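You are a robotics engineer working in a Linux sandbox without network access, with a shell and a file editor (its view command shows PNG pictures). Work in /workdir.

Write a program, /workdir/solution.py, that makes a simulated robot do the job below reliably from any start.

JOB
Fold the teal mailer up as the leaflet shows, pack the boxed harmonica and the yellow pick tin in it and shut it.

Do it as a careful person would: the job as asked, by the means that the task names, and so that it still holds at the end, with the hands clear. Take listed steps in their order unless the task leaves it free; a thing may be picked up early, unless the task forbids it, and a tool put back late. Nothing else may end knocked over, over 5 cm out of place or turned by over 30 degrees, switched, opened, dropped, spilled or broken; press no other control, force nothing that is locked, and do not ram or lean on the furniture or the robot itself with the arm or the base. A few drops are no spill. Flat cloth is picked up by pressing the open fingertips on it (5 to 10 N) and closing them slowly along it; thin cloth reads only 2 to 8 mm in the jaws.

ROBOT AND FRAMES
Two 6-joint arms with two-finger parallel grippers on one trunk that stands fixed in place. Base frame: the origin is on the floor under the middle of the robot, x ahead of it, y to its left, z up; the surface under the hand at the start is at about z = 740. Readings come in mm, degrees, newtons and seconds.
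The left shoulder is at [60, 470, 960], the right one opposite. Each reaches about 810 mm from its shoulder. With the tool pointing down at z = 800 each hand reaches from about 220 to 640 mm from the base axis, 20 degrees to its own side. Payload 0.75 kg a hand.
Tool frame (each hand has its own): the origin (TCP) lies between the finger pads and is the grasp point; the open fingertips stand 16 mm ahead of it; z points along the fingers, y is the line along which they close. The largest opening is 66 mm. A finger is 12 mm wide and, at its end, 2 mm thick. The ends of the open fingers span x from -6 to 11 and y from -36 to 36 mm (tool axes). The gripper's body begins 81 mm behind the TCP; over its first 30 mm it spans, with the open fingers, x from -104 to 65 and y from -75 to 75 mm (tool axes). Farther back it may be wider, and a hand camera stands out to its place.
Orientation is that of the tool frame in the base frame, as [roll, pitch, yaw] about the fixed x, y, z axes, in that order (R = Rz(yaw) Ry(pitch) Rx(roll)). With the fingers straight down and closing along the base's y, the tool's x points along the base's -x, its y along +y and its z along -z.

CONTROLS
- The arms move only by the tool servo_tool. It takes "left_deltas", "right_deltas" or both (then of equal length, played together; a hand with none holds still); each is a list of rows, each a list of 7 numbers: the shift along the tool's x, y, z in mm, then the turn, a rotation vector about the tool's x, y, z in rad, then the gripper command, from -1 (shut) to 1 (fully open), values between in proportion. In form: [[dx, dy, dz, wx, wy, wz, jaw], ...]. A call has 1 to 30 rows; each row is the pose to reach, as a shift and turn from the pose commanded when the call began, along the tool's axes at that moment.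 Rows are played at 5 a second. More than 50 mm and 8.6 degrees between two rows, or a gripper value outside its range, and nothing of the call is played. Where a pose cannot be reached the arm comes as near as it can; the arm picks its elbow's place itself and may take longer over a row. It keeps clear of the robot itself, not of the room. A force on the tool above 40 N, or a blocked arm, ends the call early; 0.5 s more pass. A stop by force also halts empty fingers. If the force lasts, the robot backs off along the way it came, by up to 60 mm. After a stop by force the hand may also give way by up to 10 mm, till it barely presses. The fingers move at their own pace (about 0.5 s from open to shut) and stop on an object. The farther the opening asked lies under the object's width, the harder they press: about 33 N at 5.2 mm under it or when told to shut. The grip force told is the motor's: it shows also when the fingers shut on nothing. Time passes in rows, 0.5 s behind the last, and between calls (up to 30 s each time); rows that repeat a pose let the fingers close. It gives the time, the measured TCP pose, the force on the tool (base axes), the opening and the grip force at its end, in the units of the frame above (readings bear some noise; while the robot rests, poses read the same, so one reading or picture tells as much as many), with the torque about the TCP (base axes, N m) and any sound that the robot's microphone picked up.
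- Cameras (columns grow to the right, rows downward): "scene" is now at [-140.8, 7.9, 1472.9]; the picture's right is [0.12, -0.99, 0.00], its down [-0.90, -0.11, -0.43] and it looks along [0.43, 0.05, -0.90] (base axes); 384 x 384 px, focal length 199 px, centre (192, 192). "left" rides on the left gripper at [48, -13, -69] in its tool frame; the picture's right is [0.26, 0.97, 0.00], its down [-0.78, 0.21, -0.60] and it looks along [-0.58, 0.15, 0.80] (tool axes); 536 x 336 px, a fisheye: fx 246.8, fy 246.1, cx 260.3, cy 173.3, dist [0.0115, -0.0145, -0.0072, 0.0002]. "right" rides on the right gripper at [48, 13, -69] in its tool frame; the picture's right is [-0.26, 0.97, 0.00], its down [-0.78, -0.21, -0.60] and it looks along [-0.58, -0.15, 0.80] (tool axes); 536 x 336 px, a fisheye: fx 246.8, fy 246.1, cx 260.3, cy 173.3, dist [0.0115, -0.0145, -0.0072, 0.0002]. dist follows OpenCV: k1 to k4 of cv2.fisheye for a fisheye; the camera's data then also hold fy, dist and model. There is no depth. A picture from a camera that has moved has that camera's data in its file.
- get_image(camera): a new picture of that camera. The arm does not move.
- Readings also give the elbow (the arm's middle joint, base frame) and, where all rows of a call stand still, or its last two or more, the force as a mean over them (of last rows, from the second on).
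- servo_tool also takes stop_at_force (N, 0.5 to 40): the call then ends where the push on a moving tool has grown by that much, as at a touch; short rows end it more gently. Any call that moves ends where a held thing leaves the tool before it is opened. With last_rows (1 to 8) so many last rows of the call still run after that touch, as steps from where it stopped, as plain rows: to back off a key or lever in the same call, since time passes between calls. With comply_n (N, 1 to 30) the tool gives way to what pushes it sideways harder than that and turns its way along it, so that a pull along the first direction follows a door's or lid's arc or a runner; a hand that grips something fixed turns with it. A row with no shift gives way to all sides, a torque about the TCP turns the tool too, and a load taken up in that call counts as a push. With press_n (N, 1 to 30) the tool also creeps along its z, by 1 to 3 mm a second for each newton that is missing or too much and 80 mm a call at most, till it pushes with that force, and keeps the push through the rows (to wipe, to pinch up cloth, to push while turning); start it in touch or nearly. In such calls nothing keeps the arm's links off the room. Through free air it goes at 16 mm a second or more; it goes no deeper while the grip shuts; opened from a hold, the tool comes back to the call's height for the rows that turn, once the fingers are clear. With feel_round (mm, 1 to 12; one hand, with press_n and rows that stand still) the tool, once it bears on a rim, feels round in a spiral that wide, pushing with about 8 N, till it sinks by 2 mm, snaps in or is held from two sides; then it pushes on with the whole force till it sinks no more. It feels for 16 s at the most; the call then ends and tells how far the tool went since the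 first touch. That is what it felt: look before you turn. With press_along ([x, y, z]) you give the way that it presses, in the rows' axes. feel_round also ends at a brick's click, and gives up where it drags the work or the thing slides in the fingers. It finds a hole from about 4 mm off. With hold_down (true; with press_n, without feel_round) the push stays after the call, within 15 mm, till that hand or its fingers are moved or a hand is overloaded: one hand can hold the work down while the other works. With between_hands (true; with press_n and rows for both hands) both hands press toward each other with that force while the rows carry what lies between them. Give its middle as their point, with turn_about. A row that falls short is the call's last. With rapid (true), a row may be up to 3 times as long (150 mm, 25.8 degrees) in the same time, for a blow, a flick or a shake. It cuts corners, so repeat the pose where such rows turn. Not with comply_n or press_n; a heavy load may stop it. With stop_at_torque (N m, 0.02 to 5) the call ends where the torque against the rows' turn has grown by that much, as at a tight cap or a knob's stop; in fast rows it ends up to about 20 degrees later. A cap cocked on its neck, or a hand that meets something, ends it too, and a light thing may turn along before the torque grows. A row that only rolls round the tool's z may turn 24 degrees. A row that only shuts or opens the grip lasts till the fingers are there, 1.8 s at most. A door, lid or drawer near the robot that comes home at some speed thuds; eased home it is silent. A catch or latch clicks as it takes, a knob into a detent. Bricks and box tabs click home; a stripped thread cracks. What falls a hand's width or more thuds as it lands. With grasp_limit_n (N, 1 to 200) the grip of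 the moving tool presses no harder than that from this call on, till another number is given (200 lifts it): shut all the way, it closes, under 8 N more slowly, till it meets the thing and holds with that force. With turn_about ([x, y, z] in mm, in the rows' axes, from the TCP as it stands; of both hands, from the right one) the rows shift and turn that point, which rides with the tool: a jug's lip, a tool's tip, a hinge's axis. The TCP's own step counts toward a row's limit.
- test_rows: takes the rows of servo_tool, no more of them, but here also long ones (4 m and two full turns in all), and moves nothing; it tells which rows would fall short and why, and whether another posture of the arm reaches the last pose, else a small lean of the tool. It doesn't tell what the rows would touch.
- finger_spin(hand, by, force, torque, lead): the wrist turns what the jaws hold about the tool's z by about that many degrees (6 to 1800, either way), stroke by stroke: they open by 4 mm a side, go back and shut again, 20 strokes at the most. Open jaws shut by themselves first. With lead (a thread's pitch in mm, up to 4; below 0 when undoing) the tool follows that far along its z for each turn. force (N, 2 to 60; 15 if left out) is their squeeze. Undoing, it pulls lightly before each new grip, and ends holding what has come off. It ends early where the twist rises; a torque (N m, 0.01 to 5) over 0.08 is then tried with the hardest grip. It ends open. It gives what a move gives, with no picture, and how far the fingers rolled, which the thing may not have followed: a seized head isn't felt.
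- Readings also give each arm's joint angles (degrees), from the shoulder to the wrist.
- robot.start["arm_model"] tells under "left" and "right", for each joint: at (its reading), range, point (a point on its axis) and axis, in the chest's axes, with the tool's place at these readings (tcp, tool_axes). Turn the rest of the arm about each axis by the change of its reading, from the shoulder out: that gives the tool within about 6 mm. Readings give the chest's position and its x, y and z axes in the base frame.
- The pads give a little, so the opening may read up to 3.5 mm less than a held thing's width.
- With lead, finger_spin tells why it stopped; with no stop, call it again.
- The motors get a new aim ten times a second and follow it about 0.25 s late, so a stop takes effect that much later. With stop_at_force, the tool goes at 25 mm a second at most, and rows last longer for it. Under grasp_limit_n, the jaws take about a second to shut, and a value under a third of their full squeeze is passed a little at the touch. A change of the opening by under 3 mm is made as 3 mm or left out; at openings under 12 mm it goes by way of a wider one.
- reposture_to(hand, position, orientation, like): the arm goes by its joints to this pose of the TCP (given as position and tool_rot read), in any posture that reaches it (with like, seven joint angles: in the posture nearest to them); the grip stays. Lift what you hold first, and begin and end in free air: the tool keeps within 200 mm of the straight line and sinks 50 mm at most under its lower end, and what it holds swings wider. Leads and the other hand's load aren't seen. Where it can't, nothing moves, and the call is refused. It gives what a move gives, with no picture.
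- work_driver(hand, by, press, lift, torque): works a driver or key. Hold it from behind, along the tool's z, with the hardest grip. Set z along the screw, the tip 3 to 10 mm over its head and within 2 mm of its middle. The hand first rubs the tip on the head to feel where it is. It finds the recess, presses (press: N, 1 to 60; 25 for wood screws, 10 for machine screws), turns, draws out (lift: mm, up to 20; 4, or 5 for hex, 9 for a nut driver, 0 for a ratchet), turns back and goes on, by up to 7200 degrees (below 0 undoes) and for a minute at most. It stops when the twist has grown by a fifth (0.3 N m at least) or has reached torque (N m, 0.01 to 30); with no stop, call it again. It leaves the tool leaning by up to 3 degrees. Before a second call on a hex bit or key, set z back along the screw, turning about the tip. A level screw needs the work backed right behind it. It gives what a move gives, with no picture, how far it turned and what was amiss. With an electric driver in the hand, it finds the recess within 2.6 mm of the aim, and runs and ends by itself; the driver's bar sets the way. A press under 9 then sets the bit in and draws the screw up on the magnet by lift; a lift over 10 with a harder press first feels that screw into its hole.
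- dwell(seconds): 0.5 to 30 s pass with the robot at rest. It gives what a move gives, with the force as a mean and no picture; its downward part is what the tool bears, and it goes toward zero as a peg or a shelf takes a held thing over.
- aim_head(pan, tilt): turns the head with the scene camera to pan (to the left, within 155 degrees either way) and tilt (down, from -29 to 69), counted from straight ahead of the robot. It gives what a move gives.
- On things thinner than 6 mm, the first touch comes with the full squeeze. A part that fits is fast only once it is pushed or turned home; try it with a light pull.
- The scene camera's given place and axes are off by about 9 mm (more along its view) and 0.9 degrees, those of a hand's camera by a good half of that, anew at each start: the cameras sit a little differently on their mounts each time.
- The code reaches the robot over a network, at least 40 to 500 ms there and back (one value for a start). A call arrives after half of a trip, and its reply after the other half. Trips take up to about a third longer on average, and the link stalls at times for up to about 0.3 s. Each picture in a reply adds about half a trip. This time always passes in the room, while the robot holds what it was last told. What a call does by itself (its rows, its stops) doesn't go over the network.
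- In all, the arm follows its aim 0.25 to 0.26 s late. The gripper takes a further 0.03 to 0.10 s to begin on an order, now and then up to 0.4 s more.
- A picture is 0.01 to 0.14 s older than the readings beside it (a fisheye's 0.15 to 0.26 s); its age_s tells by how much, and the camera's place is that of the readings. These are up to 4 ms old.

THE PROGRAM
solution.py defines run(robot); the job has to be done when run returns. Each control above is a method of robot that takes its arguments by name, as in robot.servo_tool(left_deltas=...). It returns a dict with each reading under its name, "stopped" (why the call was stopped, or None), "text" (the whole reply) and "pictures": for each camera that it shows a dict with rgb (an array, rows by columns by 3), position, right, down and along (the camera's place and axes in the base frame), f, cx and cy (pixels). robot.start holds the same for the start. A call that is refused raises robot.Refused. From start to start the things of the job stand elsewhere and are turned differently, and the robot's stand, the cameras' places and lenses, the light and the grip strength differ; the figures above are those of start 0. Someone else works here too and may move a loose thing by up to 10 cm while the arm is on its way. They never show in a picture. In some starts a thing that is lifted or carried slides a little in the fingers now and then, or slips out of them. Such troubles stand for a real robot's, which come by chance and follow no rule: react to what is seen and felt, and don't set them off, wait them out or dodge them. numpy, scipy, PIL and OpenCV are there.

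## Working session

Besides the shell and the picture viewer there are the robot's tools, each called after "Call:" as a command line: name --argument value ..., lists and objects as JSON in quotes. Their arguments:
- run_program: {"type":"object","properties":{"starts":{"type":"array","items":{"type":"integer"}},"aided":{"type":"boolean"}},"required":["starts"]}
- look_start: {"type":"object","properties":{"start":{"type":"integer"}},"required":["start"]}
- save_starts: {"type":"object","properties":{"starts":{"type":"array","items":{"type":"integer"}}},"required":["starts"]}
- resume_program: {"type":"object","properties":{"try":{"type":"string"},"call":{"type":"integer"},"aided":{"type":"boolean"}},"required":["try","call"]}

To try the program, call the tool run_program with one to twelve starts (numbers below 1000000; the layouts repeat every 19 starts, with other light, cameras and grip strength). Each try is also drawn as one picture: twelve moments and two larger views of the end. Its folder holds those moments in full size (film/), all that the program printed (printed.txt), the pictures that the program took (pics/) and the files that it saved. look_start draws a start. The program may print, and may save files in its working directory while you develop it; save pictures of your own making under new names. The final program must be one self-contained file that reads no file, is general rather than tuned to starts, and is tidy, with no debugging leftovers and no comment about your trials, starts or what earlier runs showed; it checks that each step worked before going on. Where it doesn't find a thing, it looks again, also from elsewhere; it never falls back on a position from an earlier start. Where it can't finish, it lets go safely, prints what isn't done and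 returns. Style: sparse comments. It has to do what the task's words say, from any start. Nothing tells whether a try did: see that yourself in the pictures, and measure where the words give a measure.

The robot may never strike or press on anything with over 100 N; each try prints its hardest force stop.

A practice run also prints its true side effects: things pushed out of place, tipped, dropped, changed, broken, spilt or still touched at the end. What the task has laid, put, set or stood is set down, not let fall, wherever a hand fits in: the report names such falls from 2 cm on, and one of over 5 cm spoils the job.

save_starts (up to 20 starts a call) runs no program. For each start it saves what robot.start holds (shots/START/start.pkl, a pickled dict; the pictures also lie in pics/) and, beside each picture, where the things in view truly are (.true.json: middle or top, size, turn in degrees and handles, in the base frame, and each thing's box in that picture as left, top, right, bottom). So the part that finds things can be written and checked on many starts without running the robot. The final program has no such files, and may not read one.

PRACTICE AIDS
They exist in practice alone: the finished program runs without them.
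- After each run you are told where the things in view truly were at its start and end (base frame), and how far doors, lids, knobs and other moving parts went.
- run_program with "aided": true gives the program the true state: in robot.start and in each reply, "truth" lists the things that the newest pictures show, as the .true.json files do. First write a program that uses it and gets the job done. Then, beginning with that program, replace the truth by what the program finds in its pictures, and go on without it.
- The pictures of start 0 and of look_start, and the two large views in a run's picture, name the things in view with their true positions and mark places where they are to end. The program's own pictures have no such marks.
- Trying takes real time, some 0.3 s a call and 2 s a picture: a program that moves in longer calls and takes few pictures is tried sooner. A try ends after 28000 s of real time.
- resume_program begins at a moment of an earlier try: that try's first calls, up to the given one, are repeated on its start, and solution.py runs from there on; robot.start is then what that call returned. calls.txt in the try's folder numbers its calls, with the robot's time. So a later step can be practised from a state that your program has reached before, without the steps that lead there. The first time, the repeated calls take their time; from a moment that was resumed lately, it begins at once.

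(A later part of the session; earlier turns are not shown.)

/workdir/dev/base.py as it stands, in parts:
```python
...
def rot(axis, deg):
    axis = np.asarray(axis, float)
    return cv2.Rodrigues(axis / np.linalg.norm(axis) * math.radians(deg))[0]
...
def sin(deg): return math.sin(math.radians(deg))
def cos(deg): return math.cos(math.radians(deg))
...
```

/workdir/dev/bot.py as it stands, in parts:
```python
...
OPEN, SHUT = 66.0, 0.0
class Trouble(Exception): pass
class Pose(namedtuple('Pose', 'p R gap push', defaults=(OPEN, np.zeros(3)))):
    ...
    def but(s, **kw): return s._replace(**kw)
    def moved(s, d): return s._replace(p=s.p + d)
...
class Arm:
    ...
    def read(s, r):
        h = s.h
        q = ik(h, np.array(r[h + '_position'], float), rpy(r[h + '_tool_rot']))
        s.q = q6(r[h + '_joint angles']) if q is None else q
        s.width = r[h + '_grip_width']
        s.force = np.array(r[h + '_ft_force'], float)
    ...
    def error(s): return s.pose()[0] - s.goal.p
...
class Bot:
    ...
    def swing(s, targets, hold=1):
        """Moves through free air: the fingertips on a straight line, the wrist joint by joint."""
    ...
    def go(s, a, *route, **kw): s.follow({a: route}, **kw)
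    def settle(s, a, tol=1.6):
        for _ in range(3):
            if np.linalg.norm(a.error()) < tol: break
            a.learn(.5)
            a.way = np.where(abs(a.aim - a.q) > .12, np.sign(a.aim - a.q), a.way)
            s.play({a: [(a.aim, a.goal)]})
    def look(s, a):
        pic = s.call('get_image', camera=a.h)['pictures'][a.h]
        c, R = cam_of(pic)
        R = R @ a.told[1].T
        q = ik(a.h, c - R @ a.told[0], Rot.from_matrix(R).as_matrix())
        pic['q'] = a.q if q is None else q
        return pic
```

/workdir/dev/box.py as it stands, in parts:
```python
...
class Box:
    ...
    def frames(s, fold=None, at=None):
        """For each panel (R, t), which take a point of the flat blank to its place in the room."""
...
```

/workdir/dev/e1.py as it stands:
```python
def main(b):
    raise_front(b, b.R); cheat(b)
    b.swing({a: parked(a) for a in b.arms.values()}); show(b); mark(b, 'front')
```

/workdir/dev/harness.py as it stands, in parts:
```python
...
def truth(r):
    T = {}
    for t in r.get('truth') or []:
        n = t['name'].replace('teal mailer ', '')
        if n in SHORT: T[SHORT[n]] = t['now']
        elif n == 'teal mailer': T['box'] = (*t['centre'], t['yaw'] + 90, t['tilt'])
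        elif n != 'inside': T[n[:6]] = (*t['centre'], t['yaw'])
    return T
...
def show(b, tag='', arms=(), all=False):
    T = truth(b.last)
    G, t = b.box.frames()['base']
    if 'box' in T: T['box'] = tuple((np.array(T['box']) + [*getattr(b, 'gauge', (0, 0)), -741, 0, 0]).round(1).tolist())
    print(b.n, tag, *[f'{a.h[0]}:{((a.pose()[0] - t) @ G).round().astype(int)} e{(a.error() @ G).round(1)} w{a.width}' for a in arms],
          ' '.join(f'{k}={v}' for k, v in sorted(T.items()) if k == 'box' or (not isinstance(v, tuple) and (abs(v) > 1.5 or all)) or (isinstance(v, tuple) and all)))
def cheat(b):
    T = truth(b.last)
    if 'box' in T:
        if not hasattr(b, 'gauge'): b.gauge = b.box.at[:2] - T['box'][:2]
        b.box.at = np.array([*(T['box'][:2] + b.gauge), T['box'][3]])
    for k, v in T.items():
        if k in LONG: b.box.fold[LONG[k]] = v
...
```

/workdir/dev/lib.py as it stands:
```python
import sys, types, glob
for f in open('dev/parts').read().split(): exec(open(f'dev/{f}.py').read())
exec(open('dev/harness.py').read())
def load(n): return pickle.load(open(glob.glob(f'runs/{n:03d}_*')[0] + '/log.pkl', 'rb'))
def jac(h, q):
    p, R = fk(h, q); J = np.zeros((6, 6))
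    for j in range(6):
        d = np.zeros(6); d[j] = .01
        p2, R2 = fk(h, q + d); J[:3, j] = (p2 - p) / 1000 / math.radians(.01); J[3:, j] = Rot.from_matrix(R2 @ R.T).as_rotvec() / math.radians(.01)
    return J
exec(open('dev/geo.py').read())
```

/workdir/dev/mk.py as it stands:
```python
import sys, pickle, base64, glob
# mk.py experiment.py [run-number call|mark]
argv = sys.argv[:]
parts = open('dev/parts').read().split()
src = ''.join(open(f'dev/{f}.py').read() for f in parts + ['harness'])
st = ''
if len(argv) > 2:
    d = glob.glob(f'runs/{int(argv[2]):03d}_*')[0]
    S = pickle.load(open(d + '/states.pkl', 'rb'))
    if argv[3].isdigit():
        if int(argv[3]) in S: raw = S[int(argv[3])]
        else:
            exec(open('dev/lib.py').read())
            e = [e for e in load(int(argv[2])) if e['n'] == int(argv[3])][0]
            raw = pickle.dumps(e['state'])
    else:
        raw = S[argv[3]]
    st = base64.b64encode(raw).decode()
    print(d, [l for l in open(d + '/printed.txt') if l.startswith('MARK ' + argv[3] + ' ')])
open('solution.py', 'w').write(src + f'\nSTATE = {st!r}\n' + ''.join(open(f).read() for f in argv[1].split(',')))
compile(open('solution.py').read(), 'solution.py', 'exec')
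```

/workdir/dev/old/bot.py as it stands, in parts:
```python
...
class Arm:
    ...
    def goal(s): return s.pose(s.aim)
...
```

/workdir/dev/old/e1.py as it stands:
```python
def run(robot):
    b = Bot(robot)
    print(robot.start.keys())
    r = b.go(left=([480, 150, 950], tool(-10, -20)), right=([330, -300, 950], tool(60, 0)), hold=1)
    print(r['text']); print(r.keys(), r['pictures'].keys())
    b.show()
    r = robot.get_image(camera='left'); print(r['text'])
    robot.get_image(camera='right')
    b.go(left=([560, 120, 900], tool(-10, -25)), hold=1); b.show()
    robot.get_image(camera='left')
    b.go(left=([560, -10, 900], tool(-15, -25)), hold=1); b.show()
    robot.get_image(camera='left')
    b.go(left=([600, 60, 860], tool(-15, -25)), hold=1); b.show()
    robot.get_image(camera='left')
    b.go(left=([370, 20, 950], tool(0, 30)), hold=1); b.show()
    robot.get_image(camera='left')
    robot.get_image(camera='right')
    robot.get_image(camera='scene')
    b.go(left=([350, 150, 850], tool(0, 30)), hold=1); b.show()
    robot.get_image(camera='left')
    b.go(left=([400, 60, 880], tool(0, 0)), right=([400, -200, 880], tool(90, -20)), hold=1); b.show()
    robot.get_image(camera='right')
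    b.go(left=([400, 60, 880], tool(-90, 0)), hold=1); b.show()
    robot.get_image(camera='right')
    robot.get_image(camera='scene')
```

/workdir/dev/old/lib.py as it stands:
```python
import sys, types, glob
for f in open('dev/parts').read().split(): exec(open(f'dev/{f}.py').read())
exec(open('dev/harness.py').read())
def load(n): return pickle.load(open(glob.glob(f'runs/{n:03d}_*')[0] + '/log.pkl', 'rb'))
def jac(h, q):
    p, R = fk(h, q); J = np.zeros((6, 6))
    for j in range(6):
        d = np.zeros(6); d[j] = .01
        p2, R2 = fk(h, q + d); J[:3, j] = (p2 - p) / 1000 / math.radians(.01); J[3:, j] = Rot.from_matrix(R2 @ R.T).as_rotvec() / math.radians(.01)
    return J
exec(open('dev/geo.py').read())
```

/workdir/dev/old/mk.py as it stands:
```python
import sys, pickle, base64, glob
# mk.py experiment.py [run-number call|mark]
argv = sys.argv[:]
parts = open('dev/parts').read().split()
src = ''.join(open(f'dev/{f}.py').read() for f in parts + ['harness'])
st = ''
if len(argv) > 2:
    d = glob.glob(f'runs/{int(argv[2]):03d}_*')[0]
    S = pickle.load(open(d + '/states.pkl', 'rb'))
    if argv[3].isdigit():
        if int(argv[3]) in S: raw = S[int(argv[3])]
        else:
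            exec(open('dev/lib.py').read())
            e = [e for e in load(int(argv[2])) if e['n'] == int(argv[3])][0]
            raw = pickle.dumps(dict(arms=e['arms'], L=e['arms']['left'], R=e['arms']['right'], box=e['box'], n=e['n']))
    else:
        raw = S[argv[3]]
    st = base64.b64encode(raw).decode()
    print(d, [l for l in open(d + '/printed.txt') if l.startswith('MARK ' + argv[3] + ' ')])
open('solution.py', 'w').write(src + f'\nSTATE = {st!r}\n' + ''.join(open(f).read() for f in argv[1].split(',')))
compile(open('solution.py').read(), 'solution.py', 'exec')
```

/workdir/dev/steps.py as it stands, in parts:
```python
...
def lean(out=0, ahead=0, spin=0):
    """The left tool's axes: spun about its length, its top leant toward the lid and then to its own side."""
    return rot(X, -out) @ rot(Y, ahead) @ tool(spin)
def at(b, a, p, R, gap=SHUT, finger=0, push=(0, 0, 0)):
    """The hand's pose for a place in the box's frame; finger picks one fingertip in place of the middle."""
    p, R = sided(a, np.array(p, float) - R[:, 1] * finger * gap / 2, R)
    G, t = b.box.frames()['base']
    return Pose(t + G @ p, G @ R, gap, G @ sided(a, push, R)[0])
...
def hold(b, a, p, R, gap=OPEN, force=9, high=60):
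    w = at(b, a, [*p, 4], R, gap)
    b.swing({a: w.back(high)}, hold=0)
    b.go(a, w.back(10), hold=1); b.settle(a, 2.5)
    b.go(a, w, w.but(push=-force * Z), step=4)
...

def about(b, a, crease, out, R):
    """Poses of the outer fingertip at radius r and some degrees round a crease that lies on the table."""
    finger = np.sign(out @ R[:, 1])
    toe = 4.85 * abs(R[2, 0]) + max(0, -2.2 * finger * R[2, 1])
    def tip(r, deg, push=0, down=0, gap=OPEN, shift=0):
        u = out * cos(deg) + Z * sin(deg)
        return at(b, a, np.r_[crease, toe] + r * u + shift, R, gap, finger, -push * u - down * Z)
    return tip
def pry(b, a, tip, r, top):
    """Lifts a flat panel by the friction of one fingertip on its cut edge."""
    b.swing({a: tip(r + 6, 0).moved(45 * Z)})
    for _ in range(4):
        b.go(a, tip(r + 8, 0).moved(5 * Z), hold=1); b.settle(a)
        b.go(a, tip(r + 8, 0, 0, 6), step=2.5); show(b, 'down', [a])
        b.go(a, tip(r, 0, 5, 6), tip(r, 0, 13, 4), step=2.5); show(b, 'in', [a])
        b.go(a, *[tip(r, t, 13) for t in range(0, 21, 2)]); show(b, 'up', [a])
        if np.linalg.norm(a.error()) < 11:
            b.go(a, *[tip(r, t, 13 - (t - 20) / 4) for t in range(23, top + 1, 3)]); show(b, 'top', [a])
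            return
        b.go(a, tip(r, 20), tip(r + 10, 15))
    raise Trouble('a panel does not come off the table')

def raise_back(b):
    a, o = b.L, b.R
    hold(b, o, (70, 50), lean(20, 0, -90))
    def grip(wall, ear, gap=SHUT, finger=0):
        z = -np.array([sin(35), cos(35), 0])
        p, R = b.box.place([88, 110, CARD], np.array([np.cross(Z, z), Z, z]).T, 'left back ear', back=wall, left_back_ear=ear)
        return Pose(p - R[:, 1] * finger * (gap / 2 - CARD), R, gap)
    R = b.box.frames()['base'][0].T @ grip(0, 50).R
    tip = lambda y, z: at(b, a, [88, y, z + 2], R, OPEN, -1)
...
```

Call:
resume_program --try "023_start4" --call 41 --aided true

```text
start 4: the program ran to its end; ended at 204 s after 58 calls; force stops 1, the hardest at 40 N; side effects: fan box is still touched; fan box back is still touched; fan box left back ear is still touched; picture: runs/027_start4/film.png
truly, at the start (base frame, mm): teal mailer middle [334.0, 8.0, 741.0], turned -81.0 degrees; boxed harmonica middle [427.0, 414.0, 750.0], turned -150.0 degrees; teal mailer inside top [338.0, 9.0, 743.0], turned -81.0 degrees; yellow pick tin middle [335.0, -280.0, 748.0], turned -90.0 degrees; teal mailer right front ear middle [269.0, -111.0, 741.0], turned to -0.0 degrees (shut 90.0, open 0.0); teal mailer left inner wall middle [306.0, 192.0, 741.0], turned to 0.0 degrees (shut 90.0, open 0.0); teal mailer left wall top middle [311.0, 160.0, 741.0], turned to 0.0 degrees (shut 90.0, open 0.0); teal mailer front wall middle [252.0, -4.0, 741.0], turned to 0.0 degrees (shut 90.0, open 0.0); teal mailer right outer wall middle [352.0, -109.0, 741.0], turned to -0.0 degrees (shut 90.0, open 0.0); teal mailer left back ear middle [399.0, 128.0, 741.0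], turned to 0.0 degrees (shut 90.0, open 0.0); teal mailer left outer wall middle [316.0, 126.0, 741.0], turned to -0.0 degrees (shut 90.0, open 0.0); teal mailer right wall top middle [358.0, -143.0, 741.0], turned to 0.0 degrees (shut 90.0, open 0.0); teal mailer right inner wall middle [363.0, -176.0, 741.0], turned to 0.0 degrees (shut 90.0, open 0.0); teal mailer left lid wing middle [484.0, 132.0, 741.0], turned to 0.0 degrees (shut 90.0, open 0.0); teal mailer right back ear middle [432.0, -86.0, 741.0], turned to 0.0 degrees (shut 90.0, open 0.0); teal mailer left front ear middle [236.0, 103.0, 741.0], turned to -0.0 degrees (shut 90.0, open 0.0)
truly, at the end (base frame, mm): teal mailer middle [321.0, -12.0, 742.0], turned -53.0 degrees; boxed harmonica middle [427.0, 414.0, 750.0], turned -150.0 degrees; teal mailer inside top [324.0, -10.0, 743.0], turned -53.0 degrees; yellow pick tin middle [335.0, -280.0, 748.0], turned -90.0 degrees; teal mailer left back ear middle [321.0, 124.0, 742.0], turned to 0.6 degrees (shut 90.0, open 0.0); teal mailer back wall middle [388.0, 39.0, 741.0], turned to -0.0 degrees (shut 90.0, open 0.0); teal mailer right back ear middle [452.0, -48.0, 742.0], turned to 0.1 degrees (shut 90.0, open 0.0); teal mailer left lid wing middle [393.0, 168.0, 742.0], turned to 0.0 degrees (shut 90.0, open 0.0); teal mailer left outer wall middle [249.0, 83.0, 742.0], turned to 0.2 degrees (shut 90.0, open 0.0); teal mailer right outer wall middle [393.0, -107.0, 742.0], turned to 0.0 degrees (shut 90.0, open 0.0); teal mailer left wall top middle [228.0, 110.0, 742.0], turned to 0.1 degrees (shut 90.0, open 0.0); teal mailer right lid wing middle [514.0, 10.0, 742.0], turned to 0.1 degrees (shut 90.0, open 0.0); teal mailer lid middle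 [453.0, 89.0, 742.0], turned to 0.0 degrees (shut 90.0, open 0.0); teal mailer left inner wall middle [208.0, 136.0, 742.0], turned to 0.1 degrees (shut 90.0, open 0.0); teal mailer right inner wall middle [434.0, -160.0, 742.0], turned to -0.0 degrees (shut 90.0, open 0.0); teal mailer front wall middle [254.0, -63.0, 742.0], turned to 0.3 degrees (shut 90.0, open 0.0)
truly, parts that move: teal mailer right front ear turns from 90 (shut) to 0 (open) degrees: -0 at the start, -0 to -0 on the way, 0 at the end; teal mailer left inner wall turns from 90 (shut) to 0 (open) degrees: 0 at the start, 0 to 0.1 on the way, 0.1 at the end; teal mailer left wall top turns from 90 (shut) to 0 (open) degrees: 0 at the start, 0 to 0.1 on the way, 0.1 at the end; teal mailer front wall turns from 90 (shut) to 0 (open) degrees: 0 at the start, 0 to 8 on the way, 0.3 at the end; teal mailer right outer wall turns from 90 (shut) to 0 (open) degrees: -0 at the start, -0 to -0 on the way, 0 at the end; teal mailer left back ear turns from 90 (shut) to 0 (open) degrees: 0 at the start, 0 to 6.6 on the way, 0.6 at the end; teal mailer left outer wall turns from 90 (shut) to 0 (open) degrees: -0 at the start, -0 to 0.2 on the way, 0.2 at the end; teal mailer right wall top turns from 90 (shut) to 0 (open) degrees: 0 at the start, 0 to 0 on the way, -0 at the end
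6 3 13 0.3,0.5,1.0/0.0 -5.8,2.0,0.3/0.0 2.3,0.8,0.4/0.0 15.5,-15.0,14.7/0.4
10 3 13 -1.4,-0.3,0.6/0.4 -7.7,1.5,0.1/0.4 3.7,-0.4,0.9/0.4 7.6,-7.8,13.1/-0.0
6 2 13 -1.0,-0.1,0.4/-0.0 -6.0,1.6,0.3/-0.0 4.1,-1.4,0.9/0.0 12.2,-14.8,14.7/0.3
10 2 9 0.1,-1.0,0.9/0.3 -7.6,1.1,0.3/0.3 2.3,0.5,0.8/0.3 7.0,-9.3,12.4/0.4
10 4 9 -1.3,-0.9,0.6/0.4 -7.7,0.6,0.1/0.4 2.4,-0.4,0.7/0.4 1.4,-1.7,10.5/6.0
8 3 11 -0.1,-1.3,0.7/0.1 -6.1,0.4,0.2/0.1 2.5,-0.3,0.7/0.1 2.7,-1.2,9.4/8.5
6 3 13 0.5,-1.0,1.3/0.1 1.5,6.4,1.2/0.0 1.5,0.6,1.8/0.1 2.2,0.2,7.1/5.6
TEXT 99 ['stops so far: 1, the hardest at 40 N', 'stopped in row 6 (left hand): the force on the tool passed its limit at 40 N (the readings are from after the stop); the commanded pose is now the measured one']
  File "solution.py", line 600, in main
    trials(about(b, a, (85, 84.8), Y, R), 49, 'Lbe')
    ~~~~~~^^^^^^^^^^^^^^^^^^^^^^^^^^^^^^^^^^^^^^^^^^
  File "solution.py", line 587, in trials
    b.go(a, tip(r - past, 0, .8 * dn, dn), step=3); note()
    ~~~~^^^^^^^^^^^^^^^^^^^^^^^^^^^^^^^^^^^^^^^^^^
  File "solution.py", line 284, in go
    def go(s, a, *route, **kw): s.follow({a: route}, **kw)
                                ~~~~~~~~^^^^^^^^^^^^^^^^^^
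  File "solution.py", line 283, in follow
    s.play({a: path + path[-1:] * hold for a, path in paths.items()}, **kw)
    ~~~~~~^^^^^^^^^^^^^^^^^^^^^^^^^^^^^^^^^^^^^^^^^^^^^^^^^^^^^^^^^^^^^^^^^
  File "solution.py", line 257, in play
    raise Trouble(r['stopped'])
<run_path>.Trouble: stopped in row 6 (left hand): the force on the tool passed its limit at 40 N (the readings are from after the stop); the commanded pose is now the measured one
```

```bash
cd /workdir; cat > dev/e2.py <<'E'
def main(b):
    a, o = b.R, b.L
    def trials(tip, r, key):
      b.swing({a: tip(r + 6, 0).moved(45 * Z)})
      for f, cuts in ((13, [[0, 2]]), (13, [[0], [2, 4, 6, 8]]), (13, [[0, 0, 0, 1, 2, 3, 4, 5, 6, 7, 8]]), (9, [[0, 2]]), (9, [[0], [2, 4, 6, 8]]), (9, [[0, 0, 0, 1, 2, 3, 4, 5, 6, 7, 8]]),
                      (6, [[0, 2]]), (6, [[0], [2, 4, 6, 8]]), (6, [[0, 0, 0, 1, 2, 3, 4, 5, 6, 7, 8]])):
        cheat(b); v = []; dn = 3
        def note(z=0):
            e = a.error() @ b.box.frames()['base'][0]
            v.append(f"{e[0]:.1f},{e[1]:.1f},{e[2] + z:.1f}/{truth(b.last)[key] * r / 57.3:.1f}")
        b.go(a, tip(r + 6, 0).moved(5 * Z), hold=1)
        b.go(a, tip(r + 6, 0, 0, dn), tip(r - 9, 0, .8 * dn, dn), tip(r, 0, f, dn), step=3); note()
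        for c in cuts:
            b.go(a, *[tip(r, t, f) for t in c]); note(r * sin(c[-1]))
        print(f, cuts, *v)
        b.go(a, tip(r, 4), tip(r + 8, 4), step=3)
      b.go(a, a.goal.moved(50 * Z))
    hold(b, o, (24, -3), lean(0, 20, 0), force=16)
    trials(about(b, a, (-53.5, 30), -X, rot(Y, -12) @ lean(35, 0, -90)), 61, 'F')
E
python3 dev/mk.py dev/e2.py 23 dragged
```

```text
runs/023_start4 ['MARK dragged 41\n']
```

Call:
resume_program --try "023_start4" --call 41 --aided true

```text
start 4: the program ran to its end; ended at 177 s after 44 calls; force stops 0; side effects: fan box is still touched; picture: runs/028_start4/film.png
truly, at the start (base frame, mm): teal mailer middle [334.0, 8.0, 741.0], turned -81.0 degrees; boxed harmonica middle [427.0, 414.0, 750.0], turned -150.0 degrees; teal mailer inside top [338.0, 9.0, 743.0], turned -81.0 degrees; yellow pick tin middle [335.0, -280.0, 748.0], turned -90.0 degrees; teal mailer right front ear middle [269.0, -111.0, 741.0], turned to -0.0 degrees (shut 90.0, open 0.0); teal mailer left inner wall middle [306.0, 192.0, 741.0], turned to 0.0 degrees (shut 90.0, open 0.0); teal mailer left wall top middle [311.0, 160.0, 741.0], turned to 0.0 degrees (shut 90.0, open 0.0); teal mailer front wall middle [252.0, -4.0, 741.0], turned to 0.0 degrees (shut 90.0, open 0.0); teal mailer right outer wall middle [352.0, -109.0, 741.0], turned to -0.0 degrees (shut 90.0, open 0.0); teal mailer left back ear middle [399.0, 128.0, 741.0], turned to 0.0 degrees (shut 90.0, open 0.0); teal mailer left outer wall middle [316.0, 126.0, 741.0], turned to -0.0 degrees (shut 90.0, open 0.0); teal mailer right wall top middle [358.0, -143.0, 741.0], turned to 0.0 degrees (shut 90.0, open 0.0); teal mailer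 right inner wall middle [363.0, -176.0, 741.0], turned to 0.0 degrees (shut 90.0, open 0.0); teal mailer left lid wing middle [484.0, 132.0, 741.0], turned to 0.0 degrees (shut 90.0, open 0.0); teal mailer right back ear middle [432.0, -86.0, 741.0], turned to 0.0 degrees (shut 90.0, open 0.0); teal mailer left front ear middle [236.0, 103.0, 741.0], turned to -0.0 degrees (shut 90.0, open 0.0)
truly, at the end (base frame, mm): teal mailer middle [318.0, -11.0, 741.0], turned -53.0 degrees; boxed harmonica middle [427.0, 414.0, 750.0], turned -150.0 degrees; teal mailer inside top [322.0, -9.0, 743.0], turned -53.0 degrees; yellow pick tin middle [335.0, -280.0, 748.0], turned -90.0 degrees; teal mailer back wall middle [386.0, 40.0, 742.0], turned to 0.0 degrees (shut 90.0, open 0.0); teal mailer front wall middle [251.0, -61.0, 742.0], turned to 0.4 degrees (shut 90.0, open 0.0); teal mailer right front ear middle [318.0, -147.0, 742.0], turned to 0.0 degrees (shut 90.0, open 0.0); teal mailer right back ear middle [450.0, -48.0, 742.0], turned to 0.1 degrees (shut 90.0, open 0.0); teal mailer right outer wall middle [390.0, -106.0, 742.0], turned to 0.0 degrees (shut 90.0, open 0.0); teal mailer left back ear middle [319.0, 125.0, 742.0], turned to 0.1 degrees (shut 90.0, open 0.0); teal mailer left outer wall middle [247.0, 84.0, 742.0], turned to 0.2 degrees (shut 90.0, open 0.0); teal mailer lid middle [451.0, 89.0, 742.0], turned to -0.0 degrees (shut 90.0, open 0.0); teal mailer left wall top middle [226.0, 111.0, 742.0], turned to 0.1 degrees (shut 90.0, open 0.0); teal mailer left front ear middle [187.0, 26.0, 742.0], turned to 0.0 degrees (shut 90.0, open 0.0); teal mailer right lid wing middle [511.0, 10.0, 742.0], turned to 0.0 degrees (shut 90.0, open 0.0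); teal mailer left lid wing middle [392.0, 169.0, 742.0], turned to 0.0 degrees (shut 90.0, open 0.0)
truly, parts that move: teal mailer right front ear turns from 90 (shut) to 0 (open) degrees: -0 at the start, -0 to -0 on the way, 0 at the end; teal mailer left inner wall turns from 90 (shut) to 0 (open) degrees: 0 at the start, 0 to 0 on the way, 0 at the end; teal mailer left wall top turns from 90 (shut) to 0 (open) degrees: 0 at the start, 0 to 0.1 on the way, 0.1 at the end; teal mailer front wall turns from 90 (shut) to 0 (open) degrees: 0 at the start, 0 to 8.5 on the way, 0.4 at the end; teal mailer right outer wall turns from 90 (shut) to 0 (open) degrees: -0 at the start, -0 to -0 on the way, 0 at the end; teal mailer left back ear turns from 90 (shut) to 0 (open) degrees: 0 at the start, 0 to 0.1 on the way, 0.1 at the end; teal mailer left outer wall turns from 90 (shut) to 0 (open) degrees: -0 at the start, -0 to 0.2 on the way, 0.2 at the end; teal mailer right wall top turns from 90 (shut) to 0 (open) degrees: 0 at the start, 0 to 0 on the way, -0 at the end
13 [[0, 2]] 6.1,-2.7,1.9/0.5 6.6,-3.2,5.1/3.7
13 [[0], [2, 4, 6, 8]] 4.6,-1.6,0.7/1.0 5.0,-1.6,2.5/2.1 4.7,-2.0,9.1/9.0
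13 [[0, 0, 0, 1, 2, 3, 4, 5, 6, 7, 8]] 4.8,-2.1,1.0/0.5 5.1,-3.1,7.9/7.6
9 [[0, 2]] 2.5,0.4,0.7/0.6 2.4,0.1,2.1/2.0
9 [[0], [2, 4, 6, 8]] 2.4,-0.3,0.9/1.3 2.6,-0.4,1.1/1.4 2.3,-1.4,7.4/7.7
9 [[0, 0, 0, 1, 2, 3, 4, 5, 6, 7, 8]] 2.4,0.3,0.8/0.5 2.3,0.3,8.1/7.6
6 [[0, 2]] 2.6,1.1,0.6/0.9 2.4,0.9,3.7/3.3
6 [[0], [2, 4, 6, 8]] 2.3,-0.3,0.6/1.1 2.4,-0.4,2.1/2.2 4.2,-5.4,9.8/0.7
6 [[0, 0, 0, 1, 2, 3, 4, 5, 6, 7, 8]] 2.7,-0.2,0.7/0.7 1.8,-0.4,7.7/6.9
```

```bash
cd /workdir; python3 - <<'E'
s=open('dev/steps.py').read()
old=s[s.index('def pry('):s.index('def raise_back(')]
new='''def pry(b, a, tip, r, top):
    """Lifts a flat panel by the friction of one fingertip on its cut edge."""
    b.swing({a: tip(r + 6, 0).moved(45 * Z)})
    for force in (11, 13, 9, 14, 11):
        b.go(a, tip(r + 6, 0).moved(5 * Z), hold=1); b.settle(a, 2)
        b.go(a, tip(r + 6, 0, 0, 3.5), *[tip(r - 3, 0, 6.5, 3.5)] * 3, tip(r, 0, force, 3), step=3); show(b, 'in', [a])
        b.go(a, *[tip(r, t, force) for t in (0, 0, 0, *range(1, 10), *range(10, 23, 2))]); show(b, 'up', [a])
        if np.linalg.norm(a.error()) < 8.5:
            b.go(a, *[tip(r, t, force * (75 - t) / 53) for t in range(25, top + 1, 3)]); show(b, 'top', [a])
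            return
        b.go(a, tip(r, 20), tip(r + 10, 15))
    raise Trouble('a panel does not come off the table')

'''
s=s.replace(old,new)
open('dev/steps.py','w').write(s)
E
python3 dev/mk.py dev/e1.py 23 dragged
```

```text
runs/023_start4 ['MARK dragged 41\n']
```

Call:
resume_program --try "023_start4" --call 41 --aided true

```text
start 4: the program ran to its end; ended at 152 s after 24 calls; force stops 0; side effects: fan box is still touched; picture: runs/029_start4/film.png
truly, at the start (base frame, mm): teal mailer middle [334.0, 8.0, 741.0], turned -81.0 degrees; boxed harmonica middle [427.0, 414.0, 750.0], turned -150.0 degrees; teal mailer inside top [338.0, 9.0, 743.0], turned -81.0 degrees; yellow pick tin middle [335.0, -280.0, 748.0], turned -90.0 degrees; teal mailer right front ear middle [269.0, -111.0, 741.0], turned to -0.0 degrees (shut 90.0, open 0.0); teal mailer left inner wall middle [306.0, 192.0, 741.0], turned to 0.0 degrees (shut 90.0, open 0.0); teal mailer left wall top middle [311.0, 160.0, 741.0], turned to 0.0 degrees (shut 90.0, open 0.0); teal mailer front wall middle [252.0, -4.0, 741.0], turned to 0.0 degrees (shut 90.0, open 0.0); teal mailer right outer wall middle [352.0, -109.0, 741.0], turned to -0.0 degrees (shut 90.0, open 0.0); teal mailer left back ear middle [399.0, 128.0, 741.0], turned to 0.0 degrees (shut 90.0, open 0.0); teal mailer left outer wall middle [316.0, 126.0, 741.0], turned to -0.0 degrees (shut 90.0, open 0.0); teal mailer right wall top middle [358.0, -143.0, 741.0], turned to 0.0 degrees (shut 90.0, open 0.0); teal mailer right inner wall middle [363.0, -176.0, 741.0], turned to 0.0 degrees (shut 90.0, open 0.0); teal mailer left lid wing middle [484.0, 132.0, 741.0], turned to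 0.0 degrees (shut 90.0, open 0.0); teal mailer right back ear middle [432.0, -86.0, 741.0], turned to 0.0 degrees (shut 90.0, open 0.0); teal mailer left front ear middle [236.0, 103.0, 741.0], turned to -0.0 degrees (shut 90.0, open 0.0)
truly, at the end (base frame, mm): teal mailer middle [317.0, -10.0, 741.0], turned -55.0 degrees; boxed harmonica middle [427.0, 414.0, 750.0], turned -150.0 degrees; teal mailer inside top [320.0, -8.0, 743.0], turned -55.0 degrees; yellow pick tin middle [335.0, -280.0, 748.0], turned -90.0 degrees; teal mailer back wall middle [386.0, 38.0, 742.0], turned to 0.0 degrees (shut 90.0, open 0.0); teal mailer front wall middle [249.0, -59.0, 742.0], turned to 0.2 degrees (shut 90.0, open 0.0); teal mailer right front ear middle [313.0, -147.0, 742.0], turned to 0.0 degrees (shut 90.0, open 0.0); teal mailer right back ear middle [447.0, -51.0, 742.0], turned to 0.1 degrees (shut 90.0, open 0.0); teal mailer right outer wall middle [386.0, -107.0, 742.0], turned to 0.1 degrees (shut 90.0, open 0.0); teal mailer left back ear middle [321.0, 126.0, 742.0], turned to 0.1 degrees (shut 90.0, open 0.0); teal mailer left outer wall middle [248.0, 87.0, 742.0], turned to 0.2 degrees (shut 90.0, open 0.0); teal mailer lid middle [453.0, 86.0, 742.0], turned to -0.0 degrees (shut 90.0, open 0.0); teal mailer left front ear middle [187.0, 30.0, 742.0], turned to 0.0 degrees (shut 90.0, open 0.0); teal mailer left wall top middle [228.0, 114.0, 742.0], turned to 0.0 degrees (shut 90.0, open 0.0); teal mailer right lid wing middle [511.0, 5.0, 742.0], turned to 0.0 degrees (shut 90.0, open 0.0); teal mailer left lid wing middle [395.0, 167.0, 742.0], turned to 0.0 degrees (shut 90.0, open 0.0)
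truly, parts that move: teal mailer right front ear turns from 90 (shut) to 0 (open) degrees: -0 at the start, -0 to -0 on the way, 0 at the end; teal mailer left inner wall turns from 90 (shut) to 0 (open) degrees: 0 at the start, 0 to 0 on the way, 0 at the end; teal mailer left wall top turns from 90 (shut) to 0 (open) degrees: 0 at the start, 0 to 0 on the way, 0 at the end; teal mailer front wall turns from 90 (shut) to 0 (open) degrees: 0 at the start, 0 to 1.4 on the way, 0.2 at the end; teal mailer right outer wall turns from 90 (shut) to 0 (open) degrees: -0 at the start, -0 to 0.1 on the way, 0.1 at the end; teal mailer left back ear turns from 90 (shut) to 0 (open) degrees: 0 at the start, 0 to 0.1 on the way, 0.1 at the end; teal mailer left outer wall turns from 90 (shut) to 0 (open) degrees: -0 at the start, -0 to 0.2 on the way, 0.2 at the end; teal mailer right wall top turns from 90 (shut) to 0 (open) degrees: 0 at the start, 0 to 0 on the way, -0 at the end
44 hold l:[26 -4  5] e[ 2.2 -1.   1.4] w65.8 box=(311.8, -8.3, 0.0, 33.0, 0.0)
47 in r:[-80 -30  11] e[2.1 0.4 0.7] w66.1 box=(311.8, -8.3, 0.0, 33.0, 0.0)
48 up r:[-62 -43  35] e[ 16.1 -13.    2.5] w66.1 box=(312.8, -8.3, 0.0, 34.0, 0.0)
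51 in r:[-78 -32  11] e[ 4.3 -2.4  0.8] w66.1 box=(312.8, -8.3, 0.0, 34.0, 0.0)
52 up r:[-60 -44  36] e[ 17.9 -14.4   3.5] w66.1 box=(313.8, -8.3, 0.0, 34.0, 0.0)
55 in r:[-77 -33  11] e[ 5.1 -3.1  0.9] w66.1 box=(313.8, -8.3, 0.0, 34.0, 0.0)
56 up r:[-66 -39  36] e[11.9 -9.4  3. ] w66.1 box=(313.8, -8.3, 0.0, 34.0, 0.0)
59 in r:[-72 -34  12] e[10.2 -4.   2. ] w66.1 box=(317.8, -5.3, 0.0, 35.0, 0.0)
60 up r:[-59 -45  37] e[ 18.7 -15.2   4.3] w66.1 box=(317.8, -5.3, 0.0, 35.0, 0.0)
63 in r:[-72 -38  12] e[10.4 -7.8  1.5] w66.1 box=(317.8, -5.3, 0.0, 35.0, 0.0)
64 up r:[-63 -41  36] e[ 14.3 -11.    3.1] w66.1 box=(317.8, -5.3, 0.0, 35.0, 0.0)
Traceback (most recent call last):
  File "solution.py", line 568, in run
    try: main(b)
         ~~~~^^^
  File "solution.py", line 576, in main
    raise_front(b, b.R); cheat(b)
    ~~~~~~~~~~~^^^^^^^^
  File "solution.py", line 500, in raise_front
    pry(b, a, tip, 61, 53)
    ~~~^^^^^^^^^^^^^^^^^^^
  File "solution.py", line 462, in pry
    raise Trouble('a panel does not come off the table')
<run_path>.Trouble: a panel does not come off the table
```

```bash
cd /workdir; cat > dev/e2.py <<'E'
def main(b):
    a, o = b.R, b.L
    hold(b, o, (24, -3), lean(0, 20, 0), force=16); show(b, 'hold', [o])
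    r = 61; tip = about(b, a, (-53.5, 30), -X, rot(Y, -12) @ lean(35, 0, -90))
    b.swing({a: tip(r + 6, 0).moved(45 * Z)})
    def note(tag):
        b.look(a); T = truth(b.last); print(b.n, tag, (a.error() @ b.box.frames()['base'][0]).round(1), T['F'], T.get('Rfe'), T['box'], (a.force @ b.box.frames()['base'][0]).round())
    b.go(a, tip(r + 6, 0).moved(5 * Z), hold=1); b.settle(a, 2)
    b.go(a, tip(r + 6, 0, 0, 3.5), *[tip(r - 3, 0, 6.5, 3.5)] * 3, tip(r, 0, 11, 3), step=3); note('in')
    b.go(a, *[tip(r, t, 11) for t in (0, 0, 0, 1, 2, 3, 4, 5, 6)]); note(6)
    for t in range(8, 23, 2):
        b.go(a, tip(r, t - 1, 11), tip(r, t, 11)); note(t)
E
python3 dev/mk.py dev/e2.py 23 dragged
```

```text
runs/023_start4 ['MARK dragged 41\n']
```

Call:
resume_program --try "023_start4" --call 41 --aided true

```text
start 4: the program ran to its end; ended at 122 s after 25 calls; force stops 0; side effects: fan box is still touched; picture: runs/030_start4/film.png
truly, at the start (base frame, mm): teal mailer middle [334.0, 8.0, 741.0], turned -81.0 degrees; boxed harmonica middle [427.0, 414.0, 750.0], turned -150.0 degrees; teal mailer inside top [338.0, 9.0, 743.0], turned -81.0 degrees; yellow pick tin middle [335.0, -280.0, 748.0], turned -90.0 degrees; teal mailer right front ear middle [269.0, -111.0, 741.0], turned to -0.0 degrees (shut 90.0, open 0.0); teal mailer left inner wall middle [306.0, 192.0, 741.0], turned to 0.0 degrees (shut 90.0, open 0.0); teal mailer left wall top middle [311.0, 160.0, 741.0], turned to 0.0 degrees (shut 90.0, open 0.0); teal mailer front wall middle [252.0, -4.0, 741.0], turned to 0.0 degrees (shut 90.0, open 0.0); teal mailer right outer wall middle [352.0, -109.0, 741.0], turned to -0.0 degrees (shut 90.0, open 0.0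); teal mailer left back ear middle [399.0, 128.0, 741.0], turned to 0.0 degrees (shut 90.0, open 0.0); teal mailer left outer wall middle [316.0, 126.0, 741.0], turned to -0.0 degrees (shut 90.0, open 0.0); teal mailer right wall top middle [358.0, -143.0, 741.0], turned to 0.0 degrees (shut 90.0, open 0.0); teal mailer right inner wall middle [363.0, -176.0, 741.0], turned to 0.0 degrees (shut 90.0, open 0.0); teal mailer left lid wing middle [484.0, 132.0, 741.0], turned to 0.0 degrees (shut 90.0, open 0.0); teal mailer right back ear middle [432.0, -86.0, 741.0], turned to 0.0 degrees (shut 90.0, open 0.0); teal mailer left front ear middle [236.0, 103.0, 741.0], turned to -0.0 degrees (shut 90.0, open 0.0)
truly, at the end (base frame, mm): teal mailer middle [311.0, -14.0, 741.0], turned -57.0 degrees; boxed harmonica middle [427.0, 414.0, 750.0], turned -150.0 degrees; teal mailer inside top [314.0, -12.0, 743.0], turned -57.0 degrees; yellow pick tin middle [335.0, -280.0, 748.0], turned -90.0 degrees; teal mailer back wall middle [382.0, 32.0, 741.0], turned to 0.0 degrees (shut 90.0, open 0.0); teal mailer front wall middle [241.0, -59.0, 742.0], turned to 0.9 degrees (shut 90.0, open 0.0); teal mailer right front ear middle [301.0, -150.0, 742.0], turned to 0.0 degrees (shut 90.0, open 0.0); teal mailer right outer wall middle [376.0, -113.0, 741.0], turned to 0.0 degrees (shut 90.0, open 0.0); teal mailer right back ear middle [440.0, -59.0, 742.0], turned to 0.0 degrees (shut 90.0, open 0.0); teal mailer left back ear middle [321.0, 122.0, 742.0], turned to 0.0 degrees (shut 90.0, open 0.0); teal mailer left outer wall middle [246.0, 86.0, 741.0], turned to 0.0 degrees (shut 90.0, open 0.0); teal mailer lid middle [450.0, 77.0, 742.0], turned to 0.0 degrees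 (shut 90.0, open 0.0); teal mailer left wall top middle [227.0, 114.0, 742.0], turned to 0.0 degrees (shut 90.0, open 0.0); teal mailer right inner wall middle [413.0, -170.0, 742.0], turned to -0.0 degrees (shut 90.0, open 0.0); teal mailer left front ear middle [183.0, 32.0, 742.0], turned to 0.0 degrees (shut 90.0, open 0.0); teal mailer right lid wing middle [505.0, -6.0, 742.0], turned to 0.0 degrees (shut 90.0, open 0.0)
truly, parts that move: teal mailer right front ear turns from 90 (shut) to 0 (open) degrees: -0 at the start, -0 to -0 on the way, 0 at the end; teal mailer left inner wall turns from 90 (shut) to 0 (open) degrees: 0 at the start, 0 to 0 on the way, 0 at the end; teal mailer left wall top turns from 90 (shut) to 0 (open) degrees: 0 at the start, 0 to 0 on the way, 0 at the end; teal mailer front wall turns from 90 (shut) to 0 (open) degrees: 0 at the start, 0 to 4.3 on the way, 0.9 at the end; teal mailer right outer wall turns from 90 (shut) to 0 (open) degrees: -0 at the start, -0 to -0 on the way, 0 at the end; teal mailer left back ear turns from 90 (shut) to 0 (open) degrees: 0 at the start, 0 to 0 on the way, 0 at the end; teal mailer left outer wall turns from 90 (shut) to 0 (open) degrees: -0 at the start, -0 to -0 on the way, 0 at the end; teal mailer right wall top turns from 90 (shut) to 0 (open) degrees: 0 at the start, 0 to 0 on the way, -0 at the end
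44 hold l:[27 -3  5] e[ 2.8 -0.4  1.2] w65.5 box=(311.8, -9.3, 0.0, 33.0, 0.0)
48 in [ 2.1 -0.3  0.6] 0.0 0.0 (311.0, -14.0, 741.0, 33.0, 0) [ 1.  5. -2.]
50 6 [ 1.9 -3.2  0.1] 0.9 0.0 (311.0, -14.0, 741.0, 33.0, 0) [-5.  3. -9.]
52 8 [ 12.1 -13.5   3.6] 0.9 0.0 (311.0, -14.0, 741.0, 33.0, 0) [-0.  0. -7.]
54 10 [ 12.3 -13.8   2.6] 0.9 0.0 (311.0, -14.0, 741.0, 33.0, 0) [-1. -1. -6.]
56 12 [ 17.2 -13.2   5.7] 0.9 0.0 (311.0, -14.0, 741.0, 33.0, 0) [-1. -1. -5.]
58 14 [ 17.6 -13.1   5.2] 0.9 0.0 (311.0, -14.0, 741.0, 33.0, 0) [-1.  1. -6.]
60 16 [ 17.9 -12.8   4.8] 0.9 0.0 (311.0, -14.0, 741.0, 33.0, 0) [-1.  0. -7.]
62 18 [ 17.2 -12.6   6.4] 0.9 0.0 (311.0, -14.0, 741.0, 33.0, 0) [-0. -0. -7.]
64 20 [ 16.6 -12.7   4.5] 0.9 0.0 (311.0, -14.0, 741.0, 33.0, 0) [-1. -0. -6.]
66 22 [ 15.  -12.2   3. ] 0.9 0.0 (311.0, -14.0, 741.0, 33.0, 0) [-2. -0. -6.]
```

```bash
cd /workdir; cat > dev/e2.py <<'E'
def main(b):
    a, o = b.R, b.L
    def trials(tip0, r, key):
      b.swing({a: tip0(r + 6, 0).moved(45 * Z)})
      rad = tip0(r, 0).p - [60, 470 * a.side, 0]; rad[2] = 0; rad /= np.linalg.norm(rad)
      n = tip0(r, 0, 1).push; tan = n - rad * (n @ rad); tan /= np.linalg.norm(tan)
      print('alpha', math.degrees(math.acos(n @ rad)))
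      for fr, ft in ((14, 2.5), (14, 2.5), (10, 1), (10, 1), (18, 4), (18, 4), (14, 0), (7, 1.5), (14, 5)):
        cheat(b); v = []; dn = 3
        def note(z=0):
            e = a.error() @ b.box.frames()['base'][0]
            v.append(f"{e[0]:.1f},{e[1]:.1f},{e[2] + z:.1f}/{truth(b.last)[key] * r / 57.3:.1f}")
        tip = lambda t, dn=0: tip0(r - 2, t).but(push=fr * rad + ft * tan - dn * Z)
        b.go(a, tip0(r + 6, 0).moved(5 * Z), hold=1)
        b.go(a, tip0(r + 6, 0, 0, 3.5), *[tip0(r - 3, 0, 6.5, 3.5)] * 3, tip(0, 3), step=3); note()
        for c in ((0, 0, 0, 1, 2, 3, 4, 5, 6), (7, 8, 9, 10, 11, 12, 13)):
            b.go(a, *[tip(t) for t in c]); note(r * sin(c[-1]))
        print(fr, ft, *v)
        b.go(a, tip0(r, 8), tip0(r + 8, 6), step=3)
      b.go(a, a.goal.moved(50 * Z))
    hold(b, o, (24, -3), lean(0, 20, 0), force=16)
    trials(about(b, a, (-53.5, 30), -X, rot(Y, -12) @ lean(35, 0, -90)), 61, 'F')
E
python3 dev/mk.py dev/e2.py 23 dragged
```

```text
runs/023_start4 ['MARK dragged 41\n']
```

Call:
resume_program --try "023_start4" --call 41 --aided true

```text
start 4: the program ran to its end; ended at 201 s after 50 calls; force stops 0; side effects: fan box is still touched; picture: runs/031_start4/film.png
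truly, at the start (base frame, mm): teal mailer middle [334.0, 8.0, 741.0], turned -81.0 degrees; boxed harmonica middle [427.0, 414.0, 750.0], turned -150.0 degrees; teal mailer inside top [338.0, 9.0, 743.0], turned -81.0 degrees; yellow pick tin middle [335.0, -280.0, 748.0], turned -90.0 degrees; teal mailer right front ear middle [269.0, -111.0, 741.0], turned to -0.0 degrees (shut 90.0, open 0.0); teal mailer left inner wall middle [306.0, 192.0, 741.0], turned to 0.0 degrees (shut 90.0, open 0.0); teal mailer left wall top middle [311.0, 160.0, 741.0], turned to 0.0 degrees (shut 90.0, open 0.0); teal mailer front wall middle [252.0, -4.0, 741.0], turned to 0.0 degrees (shut 90.0, open 0.0); teal mailer right outer wall middle [352.0, -109.0, 741.0], turned to -0.0 degrees (shut 90.0, open 0.0); teal mailer left back ear middle [399.0, 128.0, 741.0], turned to 0.0 degrees (shut 90.0, open 0.0); teal mailer left outer wall middle [316.0, 126.0, 741.0], turned to -0.0 degrees (shut 90.0, open 0.0); teal mailer right wall top middle [358.0, -143.0, 741.0], turned to 0.0 degrees (shut 90.0, open 0.0); teal mailer right inner wall middle [363.0, -176.0, 741.0], turned to 0.0 degrees (shut 90.0, open 0.0); teal mailer left lid wing middle [484.0, 132.0, 741.0], turned to 0.0 degrees (shut 90.0, open 0.0); teal mailer right back ear middle [432.0, -86.0, 741.0], turned to 0.0 degrees (shut 90.0, open 0.0); teal mailer left front ear middle [236.0, 103.0, 741.0], turned to -0.0 degrees (shut 90.0, open 0.0)
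truly, at the end (base frame, mm): teal mailer middle [325.0, 0.0, 741.0], turned -58.0 degrees; boxed harmonica middle [427.0, 414.0, 750.0], turned -150.0 degrees; teal mailer inside top [328.0, 2.0, 743.0], turned -58.0 degrees; yellow pick tin middle [335.0, -280.0, 748.0], turned -90.0 degrees; teal mailer back wall middle [396.0, 45.0, 742.0], turned to 0.0 degrees (shut 90.0, open 0.0); teal mailer front wall middle [254.0, -45.0, 743.0], turned to 1.9 degrees (shut 90.0, open 0.0); teal mailer right front ear middle [313.0, -136.0, 742.0], turned to 0.0 degrees (shut 90.0, open 0.0); teal mailer right back ear middle [453.0, -47.0, 742.0], turned to 0.1 degrees (shut 90.0, open 0.0); teal mailer right outer wall middle [389.0, -101.0, 742.0], turned to 0.2 degrees (shut 90.0, open 0.0); teal mailer left back ear middle [336.0, 136.0, 742.0], turned to 0.1 degrees (shut 90.0, open 0.0); teal mailer left outer wall middle [261.0, 100.0, 742.0], turned to 0.1 degrees (shut 90.0, open 0.0); teal mailer lid middle [465.0, 89.0, 742.0], turned to -0.0 degrees (shut 90.0, open 0.0); teal mailer left wall top middle [243.0, 129.0, 742.0], turned to 0.0 degrees (shut 90.0, open 0.0); teal mailer left front ear middle [197.0, 47.0, 742.0], turned to 0.0 degrees (shut 90.0, open 0.0); teal mailer right lid wing middle [519.0, 5.0, 742.0], turned to 0.1 degrees (shut 90.0, open 0.0); teal mailer left lid wing middle [412.0, 173.0, 742.0], turned to 0.0 degrees (shut 90.0, open 0.0)
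truly, parts that move: teal mailer right front ear turns from 90 (shut) to 0 (open) degrees: -0 at the start, -0 to -0 on the way, 0 at the end; teal mailer left inner wall turns from 90 (shut) to 0 (open) degrees: 0 at the start, 0 to 0 on the way, 0 at the end; teal mailer left wall top turns from 90 (shut) to 0 (open) degrees: 0 at the start, 0 to 0 on the way, 0 at the end; teal mailer front wall turns from 90 (shut) to 0 (open) degrees: 0 at the start, 0 to 15.7 on the way, 1.9 at the end; teal mailer right outer wall turns from 90 (shut) to 0 (open) degrees: -0 at the start, -0 to 0.4 on the way, 0.2 at the end; teal mailer left back ear turns from 90 (shut) to 0 (open) degrees: 0 at the start, 0 to 0.1 on the way, 0.1 at the end; teal mailer left outer wall turns from 90 (shut) to 0 (open) degrees: -0 at the start, -0 to 0.2 on the way, 0.1 at the end; teal mailer right wall top turns from 90 (shut) to 0 (open) degrees: 0 at the start, 0 to 0 on the way, -0 at the end
alpha 30.054219633700377
14 2.5 2.6,0.8,1.5/0.6 2.3,0.5,7.9/6.9 2.1,0.8,14.4/12.9
14 2.5 3.0,0.9,1.7/0.4 3.0,0.6,7.9/6.7 2.7,0.7,14.6/12.9
10 1 0.5,0.6,0.8/0.1 0.2,0.9,6.9/6.0 11.6,0.9,22.6/0.3
10 1 0.3,-1.9,0.7/0.3 -0.1,-0.9,5.2/4.6 -0.5,-0.8,10.8/9.8
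18 4 4.4,-0.6,1.7/1.0 4.4,-0.7,7.0/5.7 4.7,-1.0,15.7/14.7
18 4 2.6,-1.7,1.6/0.7 6.2,-1.0,9.6/8.2 6.3,-1.2,18.4/16.7
14 0 0.4,1.8,1.1/1.4 0.5,3.7,7.2/7.5 0.4,3.5,14.6/15.2
7 1.5 0.2,-0.8,0.9/2.0 0.4,-0.7,5.2/6.1 -0.0,-0.7,11.9/12.8
14 5 2.1,-0.6,1.1/2.2 3.5,-1.0,7.8/8.5 3.5,-0.8,14.9/15.5
```

```bash
cd /workdir; python3 - <<'E'
s=open('dev/steps.py').read()
old=s[s.index('def about('):s.index('def raise_back(')]
new='''def about(b, a, crease, out, R):
    """Poses of the outer fingertip at radius r and some degrees round a crease that lies on the table."""
    finger = np.sign(out @ R[:, 1])
    toe = 4.85 * abs(R[2, 0]) + max(0, -2.2 * finger * R[2, 1])
    def tip(r, deg, gap=OPEN, shift=0):
        return at(b, a, np.r_[crease, toe] + r * (out * cos(deg) + Z * sin(deg)) + shift, R, gap, finger)
    return tip
def pry(b, a, tip, r, top):
    """Lifts a flat panel by the friction of one fingertip on its cut edge."""
    inward = tip(r - 1, 0).p - tip(r, 0).p
    reach = tip(r, 0).p - [60, 470 * a.side, 0]
    askew = math.degrees(math.atan2(np.cross(inward, reach)[2], inward @ reach))
    # The arm is stiff along its reach, so only a push near that line keeps the finger from skidding.
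    push = 15 * rot(Z, np.clip(.65 * askew, -20, 20)) @ inward
    b.swing({a: tip(r + 6, 0).moved(45 * Z)})
    for _ in range(5):
        b.go(a, tip(r + 6, 0).moved(5 * Z), hold=1); b.settle(a, 2)
        b.go(a, tip(r + 6, 0).but(push=-3.5 * Z), *[tip(r - 3, 0).but(push=6.5 * inward - 3.5 * Z)] * 3,
             tip(r - 2, 0).but(push=push - 3 * Z), step=3); show(b, 'in', [a])
        b.go(a, *[tip(r - 2, t).but(push=push * min(1, 1.4 - t / 40)) for t in (0, 0, 0, *range(1, 12), *range(12, 27, 2))]); show(b, 'up', [a])
        if a.error() @ inward < 7:
            b.go(a, *[tip(r - 2, t).but(push=push * (65 - t) / 52) for t in range(29, top + 1, 3)]); show(b, 'top', [a])
            return
        b.go(a, tip(r, 26), tip(r + 10, 15))
    raise Trouble('a panel does not come off the table')

'''
s=s.replace(old,new)
open('dev/steps.py','w').write(s)
E
python3 dev/mk.py dev/e1.py 23 dragged
```

```text
runs/023_start4 ['MARK dragged 41\n']
```

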